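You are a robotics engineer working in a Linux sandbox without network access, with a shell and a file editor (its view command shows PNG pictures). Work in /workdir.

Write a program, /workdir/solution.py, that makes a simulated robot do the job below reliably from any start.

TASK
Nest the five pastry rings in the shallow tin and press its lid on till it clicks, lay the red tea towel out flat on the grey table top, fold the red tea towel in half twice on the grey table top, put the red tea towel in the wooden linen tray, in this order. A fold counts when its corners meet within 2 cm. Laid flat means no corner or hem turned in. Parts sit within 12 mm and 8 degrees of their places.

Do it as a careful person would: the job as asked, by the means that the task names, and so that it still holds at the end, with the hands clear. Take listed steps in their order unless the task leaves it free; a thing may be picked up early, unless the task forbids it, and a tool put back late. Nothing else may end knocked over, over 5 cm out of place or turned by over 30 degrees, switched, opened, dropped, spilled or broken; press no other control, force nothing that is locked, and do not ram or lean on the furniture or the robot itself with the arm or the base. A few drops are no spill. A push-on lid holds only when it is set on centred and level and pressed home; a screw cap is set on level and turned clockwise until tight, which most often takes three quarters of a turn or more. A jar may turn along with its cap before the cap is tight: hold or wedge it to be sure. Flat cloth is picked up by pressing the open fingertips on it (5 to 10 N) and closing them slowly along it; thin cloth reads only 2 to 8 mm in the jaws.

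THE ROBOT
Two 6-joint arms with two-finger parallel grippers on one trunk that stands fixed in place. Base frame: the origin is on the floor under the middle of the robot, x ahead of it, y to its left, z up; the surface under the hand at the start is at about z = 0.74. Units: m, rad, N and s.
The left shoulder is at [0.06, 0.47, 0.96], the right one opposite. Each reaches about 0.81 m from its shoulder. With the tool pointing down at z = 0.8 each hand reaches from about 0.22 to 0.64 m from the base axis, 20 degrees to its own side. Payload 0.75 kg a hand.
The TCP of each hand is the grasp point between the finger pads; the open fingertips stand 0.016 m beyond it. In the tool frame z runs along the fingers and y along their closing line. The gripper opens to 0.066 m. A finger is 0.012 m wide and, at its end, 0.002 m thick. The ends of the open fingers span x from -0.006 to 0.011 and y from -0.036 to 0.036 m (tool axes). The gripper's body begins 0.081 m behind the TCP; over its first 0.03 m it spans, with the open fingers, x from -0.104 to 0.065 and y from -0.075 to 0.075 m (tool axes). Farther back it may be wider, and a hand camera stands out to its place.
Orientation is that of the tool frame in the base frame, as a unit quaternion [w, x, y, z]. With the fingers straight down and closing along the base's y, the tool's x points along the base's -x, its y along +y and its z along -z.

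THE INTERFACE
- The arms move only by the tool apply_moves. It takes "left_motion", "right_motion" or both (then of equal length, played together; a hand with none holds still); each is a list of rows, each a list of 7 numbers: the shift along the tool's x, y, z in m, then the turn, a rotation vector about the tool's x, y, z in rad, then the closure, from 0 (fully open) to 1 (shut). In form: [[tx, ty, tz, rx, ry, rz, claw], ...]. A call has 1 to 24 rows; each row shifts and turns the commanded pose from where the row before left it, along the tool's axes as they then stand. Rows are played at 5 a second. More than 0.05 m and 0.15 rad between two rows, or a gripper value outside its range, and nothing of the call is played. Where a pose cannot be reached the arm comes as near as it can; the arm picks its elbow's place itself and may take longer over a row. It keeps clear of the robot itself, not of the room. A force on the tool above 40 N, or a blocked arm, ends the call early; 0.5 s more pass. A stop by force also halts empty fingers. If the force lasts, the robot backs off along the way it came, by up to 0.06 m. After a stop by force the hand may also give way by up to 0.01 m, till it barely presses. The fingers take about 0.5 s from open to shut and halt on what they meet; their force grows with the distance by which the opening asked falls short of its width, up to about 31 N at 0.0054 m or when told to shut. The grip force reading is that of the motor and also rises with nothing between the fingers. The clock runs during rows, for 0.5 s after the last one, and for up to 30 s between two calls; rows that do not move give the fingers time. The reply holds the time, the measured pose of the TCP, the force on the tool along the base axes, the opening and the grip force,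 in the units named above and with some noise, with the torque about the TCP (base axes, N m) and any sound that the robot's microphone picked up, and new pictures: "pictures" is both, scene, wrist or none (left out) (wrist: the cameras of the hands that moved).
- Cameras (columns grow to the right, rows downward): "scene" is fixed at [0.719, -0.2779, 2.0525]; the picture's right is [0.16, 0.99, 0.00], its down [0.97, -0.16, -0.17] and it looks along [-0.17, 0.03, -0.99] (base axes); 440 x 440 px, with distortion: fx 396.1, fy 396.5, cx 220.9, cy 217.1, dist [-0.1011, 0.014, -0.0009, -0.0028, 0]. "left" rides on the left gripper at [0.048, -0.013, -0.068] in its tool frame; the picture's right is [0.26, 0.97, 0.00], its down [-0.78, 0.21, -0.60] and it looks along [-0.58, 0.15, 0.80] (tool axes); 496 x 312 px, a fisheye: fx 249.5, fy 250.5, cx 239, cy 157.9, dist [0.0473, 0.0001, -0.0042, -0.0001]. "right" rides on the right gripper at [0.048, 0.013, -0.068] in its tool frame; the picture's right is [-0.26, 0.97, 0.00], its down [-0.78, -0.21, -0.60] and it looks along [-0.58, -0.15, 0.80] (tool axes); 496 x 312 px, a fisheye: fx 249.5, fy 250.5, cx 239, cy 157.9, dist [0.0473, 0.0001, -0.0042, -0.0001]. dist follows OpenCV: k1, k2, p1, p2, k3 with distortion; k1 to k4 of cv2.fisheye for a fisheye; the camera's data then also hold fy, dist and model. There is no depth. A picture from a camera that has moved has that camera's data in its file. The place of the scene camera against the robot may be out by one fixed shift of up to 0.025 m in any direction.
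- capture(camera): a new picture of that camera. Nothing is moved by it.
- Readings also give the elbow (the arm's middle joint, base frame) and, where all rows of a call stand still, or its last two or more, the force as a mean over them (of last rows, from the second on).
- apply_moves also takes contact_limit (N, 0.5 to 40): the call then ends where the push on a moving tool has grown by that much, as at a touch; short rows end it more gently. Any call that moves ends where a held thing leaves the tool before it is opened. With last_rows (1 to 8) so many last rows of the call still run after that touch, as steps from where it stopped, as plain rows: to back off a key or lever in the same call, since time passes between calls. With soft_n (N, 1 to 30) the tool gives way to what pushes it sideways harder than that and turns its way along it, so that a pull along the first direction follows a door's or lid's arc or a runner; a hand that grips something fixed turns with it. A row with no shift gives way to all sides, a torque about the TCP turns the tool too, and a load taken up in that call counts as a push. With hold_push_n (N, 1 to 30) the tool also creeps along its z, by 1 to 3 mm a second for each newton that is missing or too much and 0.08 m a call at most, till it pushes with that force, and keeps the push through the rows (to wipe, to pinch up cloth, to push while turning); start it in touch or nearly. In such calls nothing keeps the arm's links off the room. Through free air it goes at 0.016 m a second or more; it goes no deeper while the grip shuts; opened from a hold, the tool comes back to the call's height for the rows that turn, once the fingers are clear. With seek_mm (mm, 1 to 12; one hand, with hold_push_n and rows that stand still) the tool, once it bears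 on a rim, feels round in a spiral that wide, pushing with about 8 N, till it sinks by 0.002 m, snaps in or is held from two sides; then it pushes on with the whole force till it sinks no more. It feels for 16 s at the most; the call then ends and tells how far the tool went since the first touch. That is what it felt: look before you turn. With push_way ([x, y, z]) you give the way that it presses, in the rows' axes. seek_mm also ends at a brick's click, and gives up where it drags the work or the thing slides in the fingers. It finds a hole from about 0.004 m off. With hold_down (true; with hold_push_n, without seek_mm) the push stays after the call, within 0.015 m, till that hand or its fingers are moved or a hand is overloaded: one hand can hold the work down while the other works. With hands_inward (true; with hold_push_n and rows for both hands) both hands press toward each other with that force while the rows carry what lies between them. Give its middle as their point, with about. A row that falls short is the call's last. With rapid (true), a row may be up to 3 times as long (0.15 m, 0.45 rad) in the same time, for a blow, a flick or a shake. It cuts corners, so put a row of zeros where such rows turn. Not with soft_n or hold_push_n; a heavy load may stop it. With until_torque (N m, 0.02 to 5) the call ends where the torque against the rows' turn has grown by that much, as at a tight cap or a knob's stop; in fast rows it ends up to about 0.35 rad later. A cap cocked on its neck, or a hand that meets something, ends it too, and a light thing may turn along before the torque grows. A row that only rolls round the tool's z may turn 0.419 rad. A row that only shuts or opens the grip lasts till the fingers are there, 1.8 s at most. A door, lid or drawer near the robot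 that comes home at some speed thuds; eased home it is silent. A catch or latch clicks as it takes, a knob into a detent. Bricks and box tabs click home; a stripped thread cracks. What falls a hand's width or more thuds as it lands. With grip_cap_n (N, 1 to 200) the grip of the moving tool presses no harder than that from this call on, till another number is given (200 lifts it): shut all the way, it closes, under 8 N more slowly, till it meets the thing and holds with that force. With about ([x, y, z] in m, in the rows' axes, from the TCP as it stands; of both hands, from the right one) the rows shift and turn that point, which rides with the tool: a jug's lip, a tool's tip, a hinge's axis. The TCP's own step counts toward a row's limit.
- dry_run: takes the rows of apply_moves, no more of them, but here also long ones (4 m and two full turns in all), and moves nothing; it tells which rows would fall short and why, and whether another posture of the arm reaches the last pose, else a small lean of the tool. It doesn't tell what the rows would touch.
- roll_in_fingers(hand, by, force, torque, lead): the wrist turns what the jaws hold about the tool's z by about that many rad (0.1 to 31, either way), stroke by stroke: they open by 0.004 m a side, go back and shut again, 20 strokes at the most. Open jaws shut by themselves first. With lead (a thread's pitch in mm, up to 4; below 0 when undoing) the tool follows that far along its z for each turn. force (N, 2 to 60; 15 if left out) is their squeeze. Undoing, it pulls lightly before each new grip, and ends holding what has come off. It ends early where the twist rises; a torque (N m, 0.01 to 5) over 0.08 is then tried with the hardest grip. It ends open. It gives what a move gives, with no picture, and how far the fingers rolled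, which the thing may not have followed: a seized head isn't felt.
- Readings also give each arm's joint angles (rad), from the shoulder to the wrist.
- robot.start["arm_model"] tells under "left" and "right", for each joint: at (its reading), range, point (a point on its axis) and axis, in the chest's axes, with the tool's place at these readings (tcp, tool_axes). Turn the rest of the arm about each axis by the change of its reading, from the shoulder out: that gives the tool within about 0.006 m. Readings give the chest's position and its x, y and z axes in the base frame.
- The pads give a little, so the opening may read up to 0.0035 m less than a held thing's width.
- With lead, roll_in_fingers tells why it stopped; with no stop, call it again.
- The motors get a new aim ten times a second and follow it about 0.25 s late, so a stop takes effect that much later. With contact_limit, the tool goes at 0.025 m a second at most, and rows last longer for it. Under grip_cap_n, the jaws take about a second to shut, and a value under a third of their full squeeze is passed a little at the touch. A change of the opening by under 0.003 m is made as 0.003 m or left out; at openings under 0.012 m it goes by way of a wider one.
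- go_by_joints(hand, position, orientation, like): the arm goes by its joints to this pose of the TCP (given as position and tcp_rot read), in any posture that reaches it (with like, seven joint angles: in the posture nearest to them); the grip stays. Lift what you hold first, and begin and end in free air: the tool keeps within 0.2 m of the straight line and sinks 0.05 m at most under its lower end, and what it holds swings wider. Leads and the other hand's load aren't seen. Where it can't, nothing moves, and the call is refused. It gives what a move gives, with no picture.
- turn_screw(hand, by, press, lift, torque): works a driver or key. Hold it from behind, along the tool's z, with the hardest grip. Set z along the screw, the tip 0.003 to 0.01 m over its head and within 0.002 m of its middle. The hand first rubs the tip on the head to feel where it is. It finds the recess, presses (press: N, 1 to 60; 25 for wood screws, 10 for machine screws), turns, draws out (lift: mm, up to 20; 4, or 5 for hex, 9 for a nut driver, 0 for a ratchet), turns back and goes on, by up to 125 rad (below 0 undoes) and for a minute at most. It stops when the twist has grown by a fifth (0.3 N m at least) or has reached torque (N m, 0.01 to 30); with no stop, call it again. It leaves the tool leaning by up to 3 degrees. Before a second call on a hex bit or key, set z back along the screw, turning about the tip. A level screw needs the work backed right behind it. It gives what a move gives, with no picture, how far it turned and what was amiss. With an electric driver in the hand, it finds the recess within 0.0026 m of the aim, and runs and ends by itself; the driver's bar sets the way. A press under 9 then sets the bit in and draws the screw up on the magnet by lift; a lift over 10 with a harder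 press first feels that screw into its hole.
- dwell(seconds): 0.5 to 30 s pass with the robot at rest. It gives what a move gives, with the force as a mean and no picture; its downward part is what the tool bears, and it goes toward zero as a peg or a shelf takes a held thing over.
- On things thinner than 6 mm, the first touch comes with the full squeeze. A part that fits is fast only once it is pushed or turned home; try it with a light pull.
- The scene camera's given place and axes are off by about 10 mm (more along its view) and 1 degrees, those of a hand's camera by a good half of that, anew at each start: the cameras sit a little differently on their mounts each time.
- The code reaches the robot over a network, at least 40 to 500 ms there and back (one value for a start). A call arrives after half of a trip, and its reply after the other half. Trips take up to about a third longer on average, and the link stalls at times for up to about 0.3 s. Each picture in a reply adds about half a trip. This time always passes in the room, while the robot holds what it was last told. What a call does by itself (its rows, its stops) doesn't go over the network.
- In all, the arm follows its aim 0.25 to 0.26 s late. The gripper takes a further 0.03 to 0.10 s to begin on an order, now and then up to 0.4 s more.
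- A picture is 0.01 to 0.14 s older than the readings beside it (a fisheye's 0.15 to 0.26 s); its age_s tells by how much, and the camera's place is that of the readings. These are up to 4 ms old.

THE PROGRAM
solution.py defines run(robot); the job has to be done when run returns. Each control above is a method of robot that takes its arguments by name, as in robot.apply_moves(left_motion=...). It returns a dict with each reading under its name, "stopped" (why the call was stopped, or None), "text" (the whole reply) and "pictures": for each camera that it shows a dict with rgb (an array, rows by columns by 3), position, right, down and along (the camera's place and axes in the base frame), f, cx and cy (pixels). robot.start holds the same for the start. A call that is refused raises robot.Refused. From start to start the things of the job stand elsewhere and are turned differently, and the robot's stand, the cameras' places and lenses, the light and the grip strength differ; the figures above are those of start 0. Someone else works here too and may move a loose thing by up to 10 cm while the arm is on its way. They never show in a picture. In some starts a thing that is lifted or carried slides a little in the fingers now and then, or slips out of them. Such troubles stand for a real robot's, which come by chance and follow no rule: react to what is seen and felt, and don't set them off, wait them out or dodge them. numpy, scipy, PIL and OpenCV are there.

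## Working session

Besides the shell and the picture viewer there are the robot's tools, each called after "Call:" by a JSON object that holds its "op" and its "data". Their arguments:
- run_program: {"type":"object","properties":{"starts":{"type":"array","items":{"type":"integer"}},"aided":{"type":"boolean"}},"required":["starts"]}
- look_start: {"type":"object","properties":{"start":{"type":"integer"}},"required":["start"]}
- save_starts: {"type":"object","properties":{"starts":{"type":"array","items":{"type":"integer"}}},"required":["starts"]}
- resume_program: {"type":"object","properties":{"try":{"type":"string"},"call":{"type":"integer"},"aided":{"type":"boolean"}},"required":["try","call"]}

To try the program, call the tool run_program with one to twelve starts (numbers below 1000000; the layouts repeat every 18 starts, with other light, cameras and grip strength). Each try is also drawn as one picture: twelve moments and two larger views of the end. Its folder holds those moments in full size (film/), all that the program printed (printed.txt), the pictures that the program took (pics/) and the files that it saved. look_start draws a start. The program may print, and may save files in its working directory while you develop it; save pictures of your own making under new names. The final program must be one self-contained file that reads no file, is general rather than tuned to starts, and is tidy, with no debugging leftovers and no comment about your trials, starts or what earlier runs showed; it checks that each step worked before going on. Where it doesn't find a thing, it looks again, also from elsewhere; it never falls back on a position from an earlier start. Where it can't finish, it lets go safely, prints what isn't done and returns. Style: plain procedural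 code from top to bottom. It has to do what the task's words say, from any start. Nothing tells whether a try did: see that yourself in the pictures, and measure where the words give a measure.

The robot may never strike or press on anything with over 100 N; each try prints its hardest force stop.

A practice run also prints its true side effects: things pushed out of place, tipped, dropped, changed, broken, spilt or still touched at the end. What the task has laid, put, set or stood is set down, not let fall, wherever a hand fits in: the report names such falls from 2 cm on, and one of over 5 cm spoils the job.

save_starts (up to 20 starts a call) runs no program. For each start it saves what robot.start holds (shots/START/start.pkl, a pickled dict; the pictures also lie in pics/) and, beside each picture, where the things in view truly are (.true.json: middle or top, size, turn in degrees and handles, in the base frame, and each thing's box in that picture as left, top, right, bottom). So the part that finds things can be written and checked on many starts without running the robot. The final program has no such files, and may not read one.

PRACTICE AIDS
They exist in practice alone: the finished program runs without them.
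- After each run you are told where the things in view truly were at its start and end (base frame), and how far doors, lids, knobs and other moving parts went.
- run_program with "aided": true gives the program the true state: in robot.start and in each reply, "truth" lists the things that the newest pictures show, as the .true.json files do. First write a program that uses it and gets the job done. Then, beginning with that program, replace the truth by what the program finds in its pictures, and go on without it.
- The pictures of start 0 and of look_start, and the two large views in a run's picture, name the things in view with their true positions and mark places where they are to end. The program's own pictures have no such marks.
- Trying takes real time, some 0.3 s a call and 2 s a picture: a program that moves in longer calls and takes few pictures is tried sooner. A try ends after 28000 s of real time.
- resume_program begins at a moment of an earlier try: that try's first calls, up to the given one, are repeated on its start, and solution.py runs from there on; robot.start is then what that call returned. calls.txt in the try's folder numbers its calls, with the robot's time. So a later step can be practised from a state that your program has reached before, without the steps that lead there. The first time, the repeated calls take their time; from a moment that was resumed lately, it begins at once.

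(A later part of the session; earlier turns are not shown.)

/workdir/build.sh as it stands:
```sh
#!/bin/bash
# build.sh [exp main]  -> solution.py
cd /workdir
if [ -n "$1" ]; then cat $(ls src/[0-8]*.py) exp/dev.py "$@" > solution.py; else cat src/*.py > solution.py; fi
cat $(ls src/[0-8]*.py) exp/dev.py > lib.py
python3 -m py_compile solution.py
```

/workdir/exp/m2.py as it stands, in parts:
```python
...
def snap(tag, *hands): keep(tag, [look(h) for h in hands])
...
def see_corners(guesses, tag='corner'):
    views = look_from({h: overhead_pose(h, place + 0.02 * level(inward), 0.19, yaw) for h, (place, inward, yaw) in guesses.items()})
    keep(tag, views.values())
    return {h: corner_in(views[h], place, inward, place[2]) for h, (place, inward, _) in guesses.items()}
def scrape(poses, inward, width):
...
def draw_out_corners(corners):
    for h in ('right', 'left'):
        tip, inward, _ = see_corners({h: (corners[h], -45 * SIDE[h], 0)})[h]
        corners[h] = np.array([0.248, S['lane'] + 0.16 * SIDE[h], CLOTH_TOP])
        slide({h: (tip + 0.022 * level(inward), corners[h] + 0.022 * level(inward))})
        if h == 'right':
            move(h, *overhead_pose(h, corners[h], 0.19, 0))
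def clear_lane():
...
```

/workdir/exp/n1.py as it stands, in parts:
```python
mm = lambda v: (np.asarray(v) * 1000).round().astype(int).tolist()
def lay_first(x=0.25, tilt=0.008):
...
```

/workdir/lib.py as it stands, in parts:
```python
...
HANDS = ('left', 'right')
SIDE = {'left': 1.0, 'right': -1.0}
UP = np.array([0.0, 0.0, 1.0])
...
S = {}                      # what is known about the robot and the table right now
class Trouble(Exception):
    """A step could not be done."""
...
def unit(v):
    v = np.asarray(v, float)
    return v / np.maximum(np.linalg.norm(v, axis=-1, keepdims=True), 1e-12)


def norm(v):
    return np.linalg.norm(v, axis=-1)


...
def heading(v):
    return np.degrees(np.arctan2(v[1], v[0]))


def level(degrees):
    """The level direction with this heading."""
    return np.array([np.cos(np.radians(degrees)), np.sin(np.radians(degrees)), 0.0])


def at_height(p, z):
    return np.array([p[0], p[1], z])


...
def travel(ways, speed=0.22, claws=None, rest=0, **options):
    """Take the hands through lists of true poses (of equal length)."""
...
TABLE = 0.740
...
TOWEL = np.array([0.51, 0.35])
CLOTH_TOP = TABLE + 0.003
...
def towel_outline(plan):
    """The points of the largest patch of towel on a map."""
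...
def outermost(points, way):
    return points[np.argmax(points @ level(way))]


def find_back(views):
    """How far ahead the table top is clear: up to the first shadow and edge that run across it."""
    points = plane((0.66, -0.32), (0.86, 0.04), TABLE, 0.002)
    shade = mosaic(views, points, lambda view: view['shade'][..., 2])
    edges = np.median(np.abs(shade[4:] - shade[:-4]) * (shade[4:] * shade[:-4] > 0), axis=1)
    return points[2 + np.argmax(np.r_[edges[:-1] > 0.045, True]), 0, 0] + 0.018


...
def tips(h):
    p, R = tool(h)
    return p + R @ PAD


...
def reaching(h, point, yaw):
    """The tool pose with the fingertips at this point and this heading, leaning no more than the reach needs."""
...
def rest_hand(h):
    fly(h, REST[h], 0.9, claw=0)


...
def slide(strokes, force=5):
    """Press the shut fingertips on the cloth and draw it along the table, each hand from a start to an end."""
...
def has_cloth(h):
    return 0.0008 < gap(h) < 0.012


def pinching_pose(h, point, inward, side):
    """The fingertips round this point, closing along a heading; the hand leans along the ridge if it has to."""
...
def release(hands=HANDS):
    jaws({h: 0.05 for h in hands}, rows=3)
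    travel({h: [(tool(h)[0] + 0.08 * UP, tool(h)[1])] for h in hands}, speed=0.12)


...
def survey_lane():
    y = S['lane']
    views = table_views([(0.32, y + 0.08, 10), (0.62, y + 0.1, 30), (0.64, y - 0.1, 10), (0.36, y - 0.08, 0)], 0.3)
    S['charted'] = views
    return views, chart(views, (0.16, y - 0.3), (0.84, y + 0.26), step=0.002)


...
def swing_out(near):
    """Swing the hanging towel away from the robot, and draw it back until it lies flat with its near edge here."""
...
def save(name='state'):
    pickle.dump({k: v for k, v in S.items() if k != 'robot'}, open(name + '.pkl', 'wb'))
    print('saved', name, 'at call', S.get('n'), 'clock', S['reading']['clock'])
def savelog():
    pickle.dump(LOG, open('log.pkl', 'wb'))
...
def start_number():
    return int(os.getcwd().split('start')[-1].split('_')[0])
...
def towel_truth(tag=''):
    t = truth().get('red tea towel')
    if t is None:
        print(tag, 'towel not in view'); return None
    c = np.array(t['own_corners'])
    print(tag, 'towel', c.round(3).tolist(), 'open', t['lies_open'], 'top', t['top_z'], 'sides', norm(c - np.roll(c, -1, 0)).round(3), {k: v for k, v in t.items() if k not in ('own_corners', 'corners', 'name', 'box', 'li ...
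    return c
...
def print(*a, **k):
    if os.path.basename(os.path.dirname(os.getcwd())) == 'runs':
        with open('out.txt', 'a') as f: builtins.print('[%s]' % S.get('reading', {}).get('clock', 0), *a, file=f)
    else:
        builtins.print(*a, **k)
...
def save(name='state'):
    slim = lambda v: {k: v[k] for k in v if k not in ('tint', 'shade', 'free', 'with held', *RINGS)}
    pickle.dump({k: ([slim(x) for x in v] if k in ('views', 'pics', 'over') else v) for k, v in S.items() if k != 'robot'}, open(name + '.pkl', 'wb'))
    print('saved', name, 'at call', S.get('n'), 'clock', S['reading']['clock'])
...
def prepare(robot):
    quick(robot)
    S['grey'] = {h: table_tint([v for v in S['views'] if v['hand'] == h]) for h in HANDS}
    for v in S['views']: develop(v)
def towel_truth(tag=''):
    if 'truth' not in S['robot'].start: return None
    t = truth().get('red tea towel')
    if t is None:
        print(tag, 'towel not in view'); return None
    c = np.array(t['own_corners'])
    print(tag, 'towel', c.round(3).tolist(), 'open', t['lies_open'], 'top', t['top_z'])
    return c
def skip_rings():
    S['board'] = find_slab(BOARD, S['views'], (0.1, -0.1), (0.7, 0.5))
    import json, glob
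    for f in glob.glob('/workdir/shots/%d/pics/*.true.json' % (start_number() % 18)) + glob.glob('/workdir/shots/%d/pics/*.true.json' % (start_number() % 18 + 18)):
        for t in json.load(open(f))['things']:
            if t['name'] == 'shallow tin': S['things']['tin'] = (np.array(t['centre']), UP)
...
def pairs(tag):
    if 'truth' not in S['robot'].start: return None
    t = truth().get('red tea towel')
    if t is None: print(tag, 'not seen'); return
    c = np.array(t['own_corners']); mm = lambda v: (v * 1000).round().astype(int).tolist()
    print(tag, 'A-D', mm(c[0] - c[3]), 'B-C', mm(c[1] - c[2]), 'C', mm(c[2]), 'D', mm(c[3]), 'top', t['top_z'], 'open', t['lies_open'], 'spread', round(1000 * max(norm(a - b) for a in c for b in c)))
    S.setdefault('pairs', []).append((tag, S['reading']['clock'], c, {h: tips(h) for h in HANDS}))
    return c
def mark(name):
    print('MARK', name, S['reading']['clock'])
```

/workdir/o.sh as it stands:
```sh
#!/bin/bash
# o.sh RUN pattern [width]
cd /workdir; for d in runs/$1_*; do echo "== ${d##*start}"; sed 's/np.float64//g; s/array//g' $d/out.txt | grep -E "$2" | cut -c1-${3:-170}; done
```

View /workdir/v/a.png

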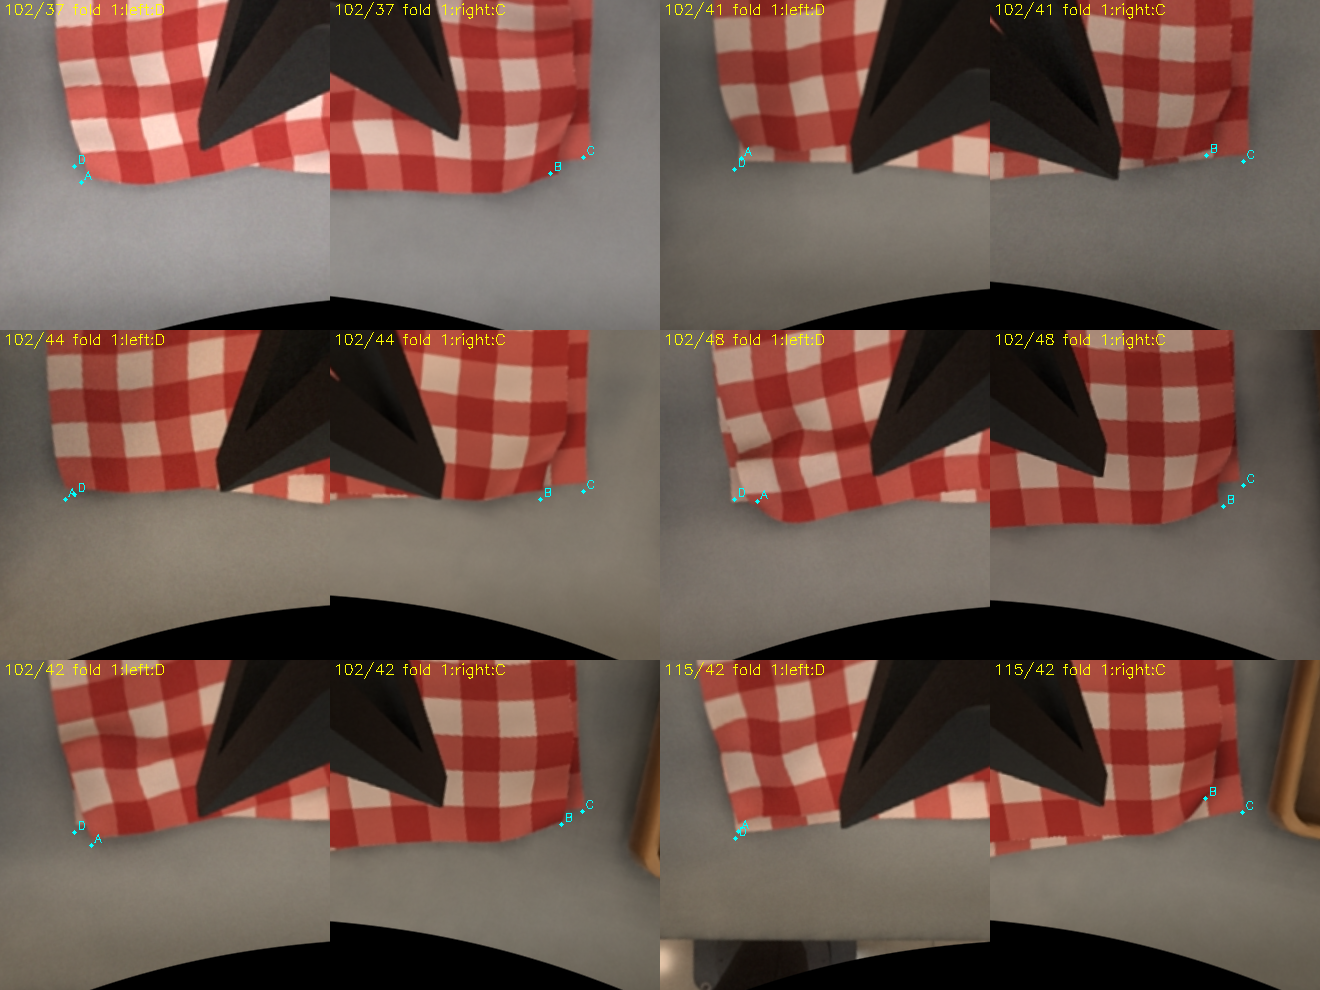

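```bash
cd /workdir && ./o.sh 102 'spare|swung|flat\?' 210 | grep -v swung | head -40; python3 pc.py 4 0.09 'grip 1:left:A,grip 1:right:B' 102_start37 102_start41 102_start44 102_start48 102_start42 102_start45
```

```text
== 36
[121.9] spare 0.011 towel [[0.216, -0.031, 0.741], [0.23, -0.368, 0.749], [0.701, -0.387, 0.745], [0.721, -0.035, 0.744]] open 0.97 top 0.761
[145.4] flat? [[0.207, -0.041], [0.223, -0.385], [0.71, -0.386], [0.725, -0.032]] sides [0.344 0.487 0.354 0.519] filled [1. 1. 1. 1.] area 0.99 scores [0.94 0.9  0.93 0.93]
== 37
[115.0] spare 0.014 towel [[0.241, 0.053, 0.741], [0.26, -0.286, 0.742], [0.759, -0.282, 0.747], [0.75, 0.069, 0.744]] open 1.0 top 0.752
[138.0] flat? [[0.237, 0.049], [0.252, -0.299], [0.759, -0.289], [0.757, 0.063]] sides [0.349 0.508 0.353 0.521] filled [1. 1. 1. 1.] area 1.03 scores [0.91 0.89 0.94 0.93]
== 38
[120.3] spare 0.007 towel [[0.235, -0.006, 0.741], [0.258, -0.331, 0.749], [0.654, -0.384, 0.745], [0.701, -0.037, 0.741]] open 0.89 top 0.769
[134.9] flat? [[0.232, -0.005], [0.235, -0.315], [0.664, -0.382], [0.713, -0.033]] sides [0.31  0.434 0.352 0.482] filled [0.   0.69 1.   1.  ] area 0.90 scores [0.8  0.73 0.94 0.94]
[183.5] spare 0.037 towel [[0.237, -0.013, 0.741], [0.259, -0.319, 0.773], [0.636, -0.403, 0.745], [0.688, -0.055, 0.741]] open 0.88 top 0.773
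[210.4] flat? [[0.217, -0.0], [0.232, -0.343], [0.646, -0.4], [0.699, -0.053]] sides [0.343 0.418 0.352 0.485] filled [1. 1. 1. 1.] area 0.91 scores [0.91 0.75 0.89 0.94]
[270.3] spare 0.020 towel [[0.226, -0.002, 0.741], [0.246, -0.308, 0.747], [0.617, -0.428, 0.773], [0.702, -0.113, 0.741]] open 0.89 top 0.775
[295.2] flat? [[0.213, 0.018], [0.223, -0.336], [0.624, -0.436], [0.713, -0.109]] sides [0.354 0.413 0.339 0.517] filled [1.   0.94 1.   1.  ] area 0.93 scores [0.93 0.68 0.63 0.94]
== 41
[117.0] spare 0.014 towel [[0.245, 0.07, 0.741], [0.26, -0.265, 0.742], [0.762, -0.261, 0.743], [0.752, 0.091, 0.743]] open 1.0 top 0.752
[141.3] flat? [[0.245, 0.082], [0.247, -0.267], [0.759, -0.267], [0.762, 0.085]] sides [0.349 0.512 0.352 0.517] filled [1. 1. 1. 1.] area 1.01 scores [0.94 0.92 0.93 0.95]
== 42
[119.4] spare 0.008 towel [[0.249, 0.04, 0.741], [0.258, -0.297, 0.741], [0.76, -0.31, 0.741], [0.76, 0.042, 0.741]] open 0.99 top 0.753
[134.3] flat? [[0.255, 0.043], [0.256, -0.303], [0.766, -0.316], [0.775, 0.044]] sides [0.346 0.511 0.36  0.52 ] filled [1.   0.84 1.   1.  ] area 1.03 scores [0.87 0.85 0.88 0.92]
== 44
[131.1] spare 0.010 towel [[0.247, 0.075, 0.741], [0.256, -0.266, 0.744], [0.757, -0.27, 0.743], [0.752, 0.082, 0.741]] open 1.0 top 0.752
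[159.6] flat? [[0.243, 0.069], [0.251, -0.281], [0.762, -0.273], [0.762, 0.078]] sides [0.35  0.511 0.352 0.519] filled [1. 1. 1. 1.] area 1.02 scores [0.93 0.91 0.94 0.91]
== 45
[130.7] spare 0.033 towel [[0.252, 0.002, 0.741], [0.275, -0.316, 0.741], [0.559, -0.351, 0.745], [0.59, -0.005, 0.745]] open 0.64 top 0.766
[152.9] flat? [[0.237, -0.001], [0.252, -0.327], [0.561, -0.347], [0.592, -0.001]] sides [0.327 0.31  0.347 0.355] filled [1.   0.98 1.   1.  ] area 0.65 scores [0.92 0.86 0.95 0.93]
[204.8] spare 0.008 towel [[0.243, 0.004, 0.741], [0.258, -0.319, 0.741], [0.745, -0.343, 0.741], [0.746, 0.009, 0.741]] open 1.0 top 0.753
[219.9] flat? [[0.24, 0.008], [0.254, -0.338], [0.744, -0.336], [0.746, 0.014]] sides [0.347 0.49  0.349 0.507] filled [1. 1. 1. 1.] area 1.00 scores [0.86 0.79 0.91 0.94]
== 48
[149.3] spare 0.014 towel [[0.228, 0.034, 0.741], [0.25, -0.302, 0.748], [0.746, -0.306, 0.746], [0.739, 0.045, 0.743]] open 1.0 top 0.752
[174.0] flat? [[0.229, 0.051], [0.23, -0.298], [0.744, -0.3], [0.739, 0.049]] sides [0.348 0.514 0.349 0.51 ] filled [1.   0.85 1.   1.  ] area 1.00 scores [0.94 0.89 0.93 0.94]
```

View /workdir/v/a.png

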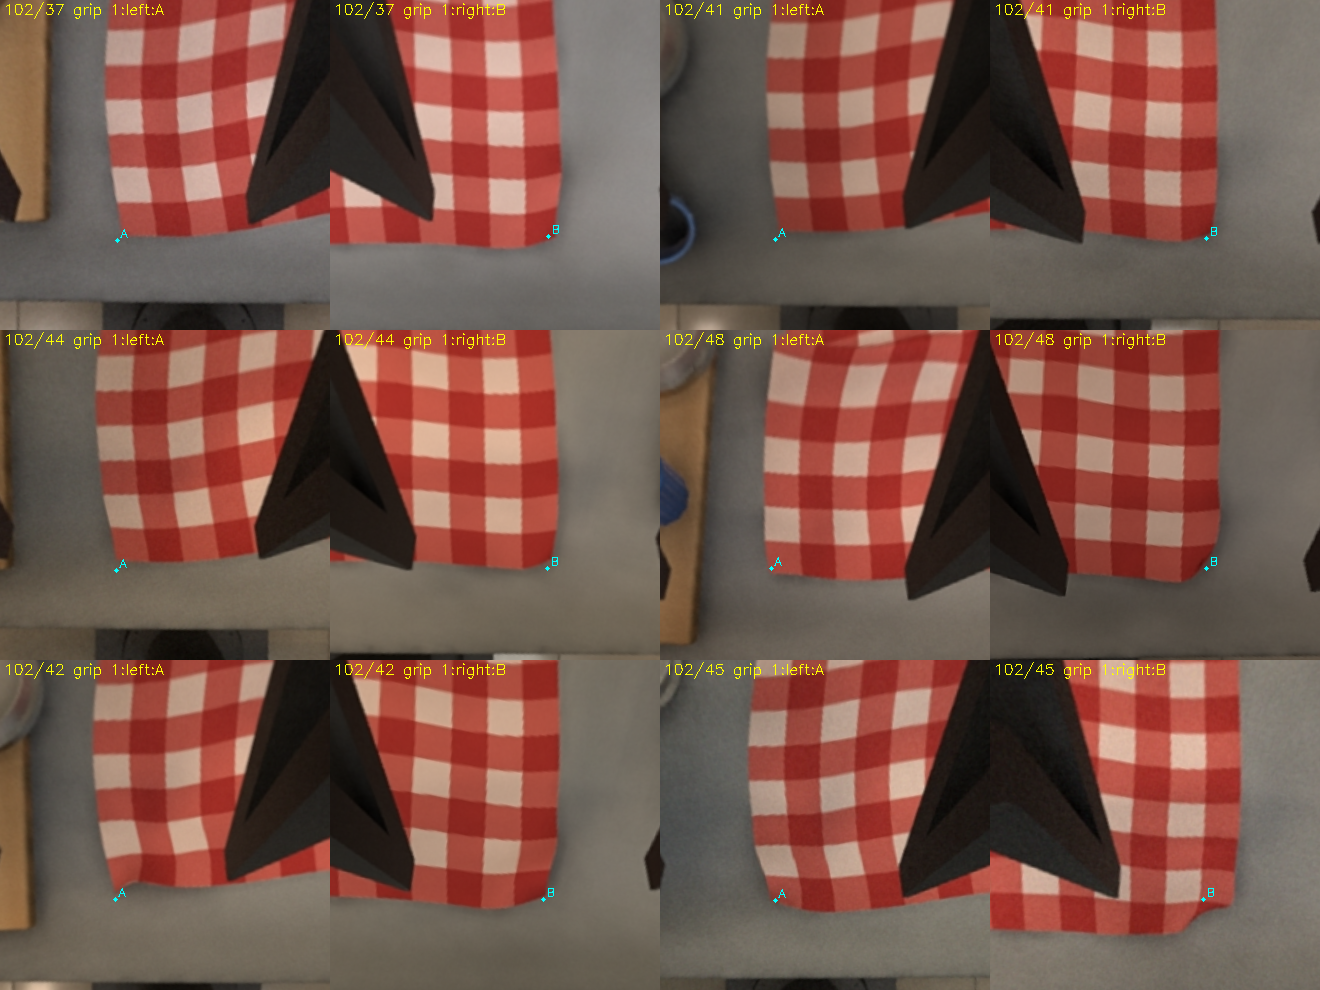

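```bash
cd /workdir
cat > exp/n2.py <<'E'
GRIPS = {'diag': (0.0354, 0.0354, 0), 'deep': (0.0495, 0.0495, 0), 'side': (0.03, 0.06, -45), 'hem': (0.06, 0.03, 45)}
def grip_near(corners, tag):
    width = S['width']; guesses = {h: (corners[h], -45 * SIDE[h], 0) for h in HANDS}
    S['hold'] = {h: GRIPS[S['grips'][h]][:2] for h in HANDS}
    S['facing'] = {h: (45 + GRIPS[S['grips'][h]][2]) * SIDE[h] for h in HANDS}
    for _ in range(4):
        found = see_corners(guesses, tag); pairs(tag)
        guesses = {h: (tip, *guesses[h][1:]) for h, (tip, _, _) in found.items()}
        too_near = {h: tip + 0.05 * level(way) for h, (tip, way, _) in found.items() if tip[0] < 0.232}
        if too_near:
            slide({h: (start, start + [0.255 - found[h][0][0], 0, 0]) for h, start in too_near.items()}); continue
        poses, inward = {}, {}
        for h, (tip, way, _) in found.items():
            u, v, turn = GRIPS[S['grips'][h]]
            inward[h] = level(way + turn * SIDE[h])
            poses[h] = pinching_pose(h, tip + u * level(way + 45 * SIDE[h]) + v * level(way - 45 * SIDE[h]) - width / 2 * inward[h], way + turn * SIDE[h], 90 * SIDE[h])
        good = scrape(poses, inward, width)
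        c = pairs('scraped'); print('tails', tag, mm(c[0] - tips('left')), mm(c[1] - tips('right')))
        if good: return
        release()
    raise Trouble('a corner of the towel could not be pinched up')
def pinch_corners(corners, tag='flatten'): grip_near(corners, tag)
def holding_poses(marks, half):
    poses = {h: [] for h in HANDS}
    for *middle, ahead in marks:
        a = np.pi / 2 * np.clip((middle[2] - TABLE) / 0.3, 0, 1); along = np.cos(a) * level(ahead) - np.sin(a) * UP
        for h, (u, v) in S['hold'].items():
            poses[h].append(reaching(h, np.array(middle) + (0.179 - v) * level(ahead + 90 * SIDE[h]) + (u - 0.035) * along, ahead + S['facing'][h]))
    return poses
def carry(marks, half, **options):
    ahead = marks[0][3]
    here = np.mean([tips(h) - (0.179 - v) * level(ahead + 90 * SIDE[h]) for h, (u, v) in S['hold'].items()], axis=0)
    marks = np.array([[*here, ahead], *marks])
    dense = np.concatenate([np.linspace(a, b, int(norm(b[:3] - a[:3]) / 0.04) + 2)[1:] for a, b in zip(marks, marks[1:])])
    reply = travel(holding_poses(dense, half), **{'speed': 0.2, **options})
    if not all(has_cloth(h) for h in HANDS): raise Trouble('the towel slipped out of the fingers')
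def finish_first(height=0.024):
    c = pairs('near')
    across = unit(at_height(c[3] - c[2], 0)); ahead = np.cross(across, UP); middle = at_height((c[2] + c[3]) / 2, 0)
    carry([(*(middle + 0.06 * ahead + (TABLE + 0.045) * UP), heading(ahead))], 0, speed=0.08, rest=1); snap('hover 1', *HANDS); pairs('hover')
    carry([(*(middle + 0.045 * ahead + (TABLE + height) * UP), heading(ahead))], 0, speed=0.06, rest=2)
    c = pairs('over'); held = {h: tips(h) for h in HANDS}
    local = lambda v: mm([v @ ahead, v @ across, v[2]])
    print('tips from corners', local(held['left'] - c[3]), local(held['right'] - c[2]))
    release()
    c = pairs('FOLD1'); mark('fold 1')
    print('RESULT', S['grips'], 'A-D', local(c[0] - c[3]), 'B-C', local(c[1] - c[2]), 'from tips', local(c[0] - held['left']), local(c[1] - held['right']), 'AB', mm(norm(c[0] - c[1])))
    see_corners({'left': (at_height(c[3], CLOTH_TOP), -45, 0), 'right': (at_height(c[2], CLOTH_TOP), 45, 0)}, 'fold 1'); pairs('fold 1')
    return c
def smooth_near_corners(near): pass
E
cat > exp/e72.py <<'E'
def run(robot):
    prepare(robot); S['limit'] = 260; S['pics'] = []
    k = [37, 41, 42, 44, 48, 39, 40, 43, 46, 47, 49, 50].index(start_number()) % 3
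    S['grips'] = dict(zip(HANDS, [('diag', 'deep'), ('side', 'side'), ('diag', 'hem')][k])); S['width'] = [0.054, 0.064, 0.064][k]
    print('GRIPS', S['grips'])
    try:
        skip_rings(); rest_hand('left'); clear_lane()
        views, plan = survey_lane()
        near = np.clip(find_back(views) - TOWEL[0] - 0.035, 0.235, 0.25)
        outline = towel_outline(plan)
        corners = {h: outermost(outline, 135 * SIDE[h]) for h in HANDS}
        draw_out_corners(corners); pinch_corners(corners); swing_out(near)
        c = towel_truth('FLAT'); print('AB', mm(norm(c[0] - c[1]))); mark('flat')
        pinch_corners({'left': at_height(c[0], CLOTH_TOP), 'right': at_height(c[1], CLOTH_TOP)}, 'grip 1'); mark('scraped 1')
        lay_first(); finish_first()
    except Exception:
        print('Error', traceback.format_exc()[-600:])
    save(); savelog()
E
./build.sh exp/m2.py exp/n1.py exp/n2.py exp/e72.py; python3 -c "import solution"
```

```text
(no output)
```

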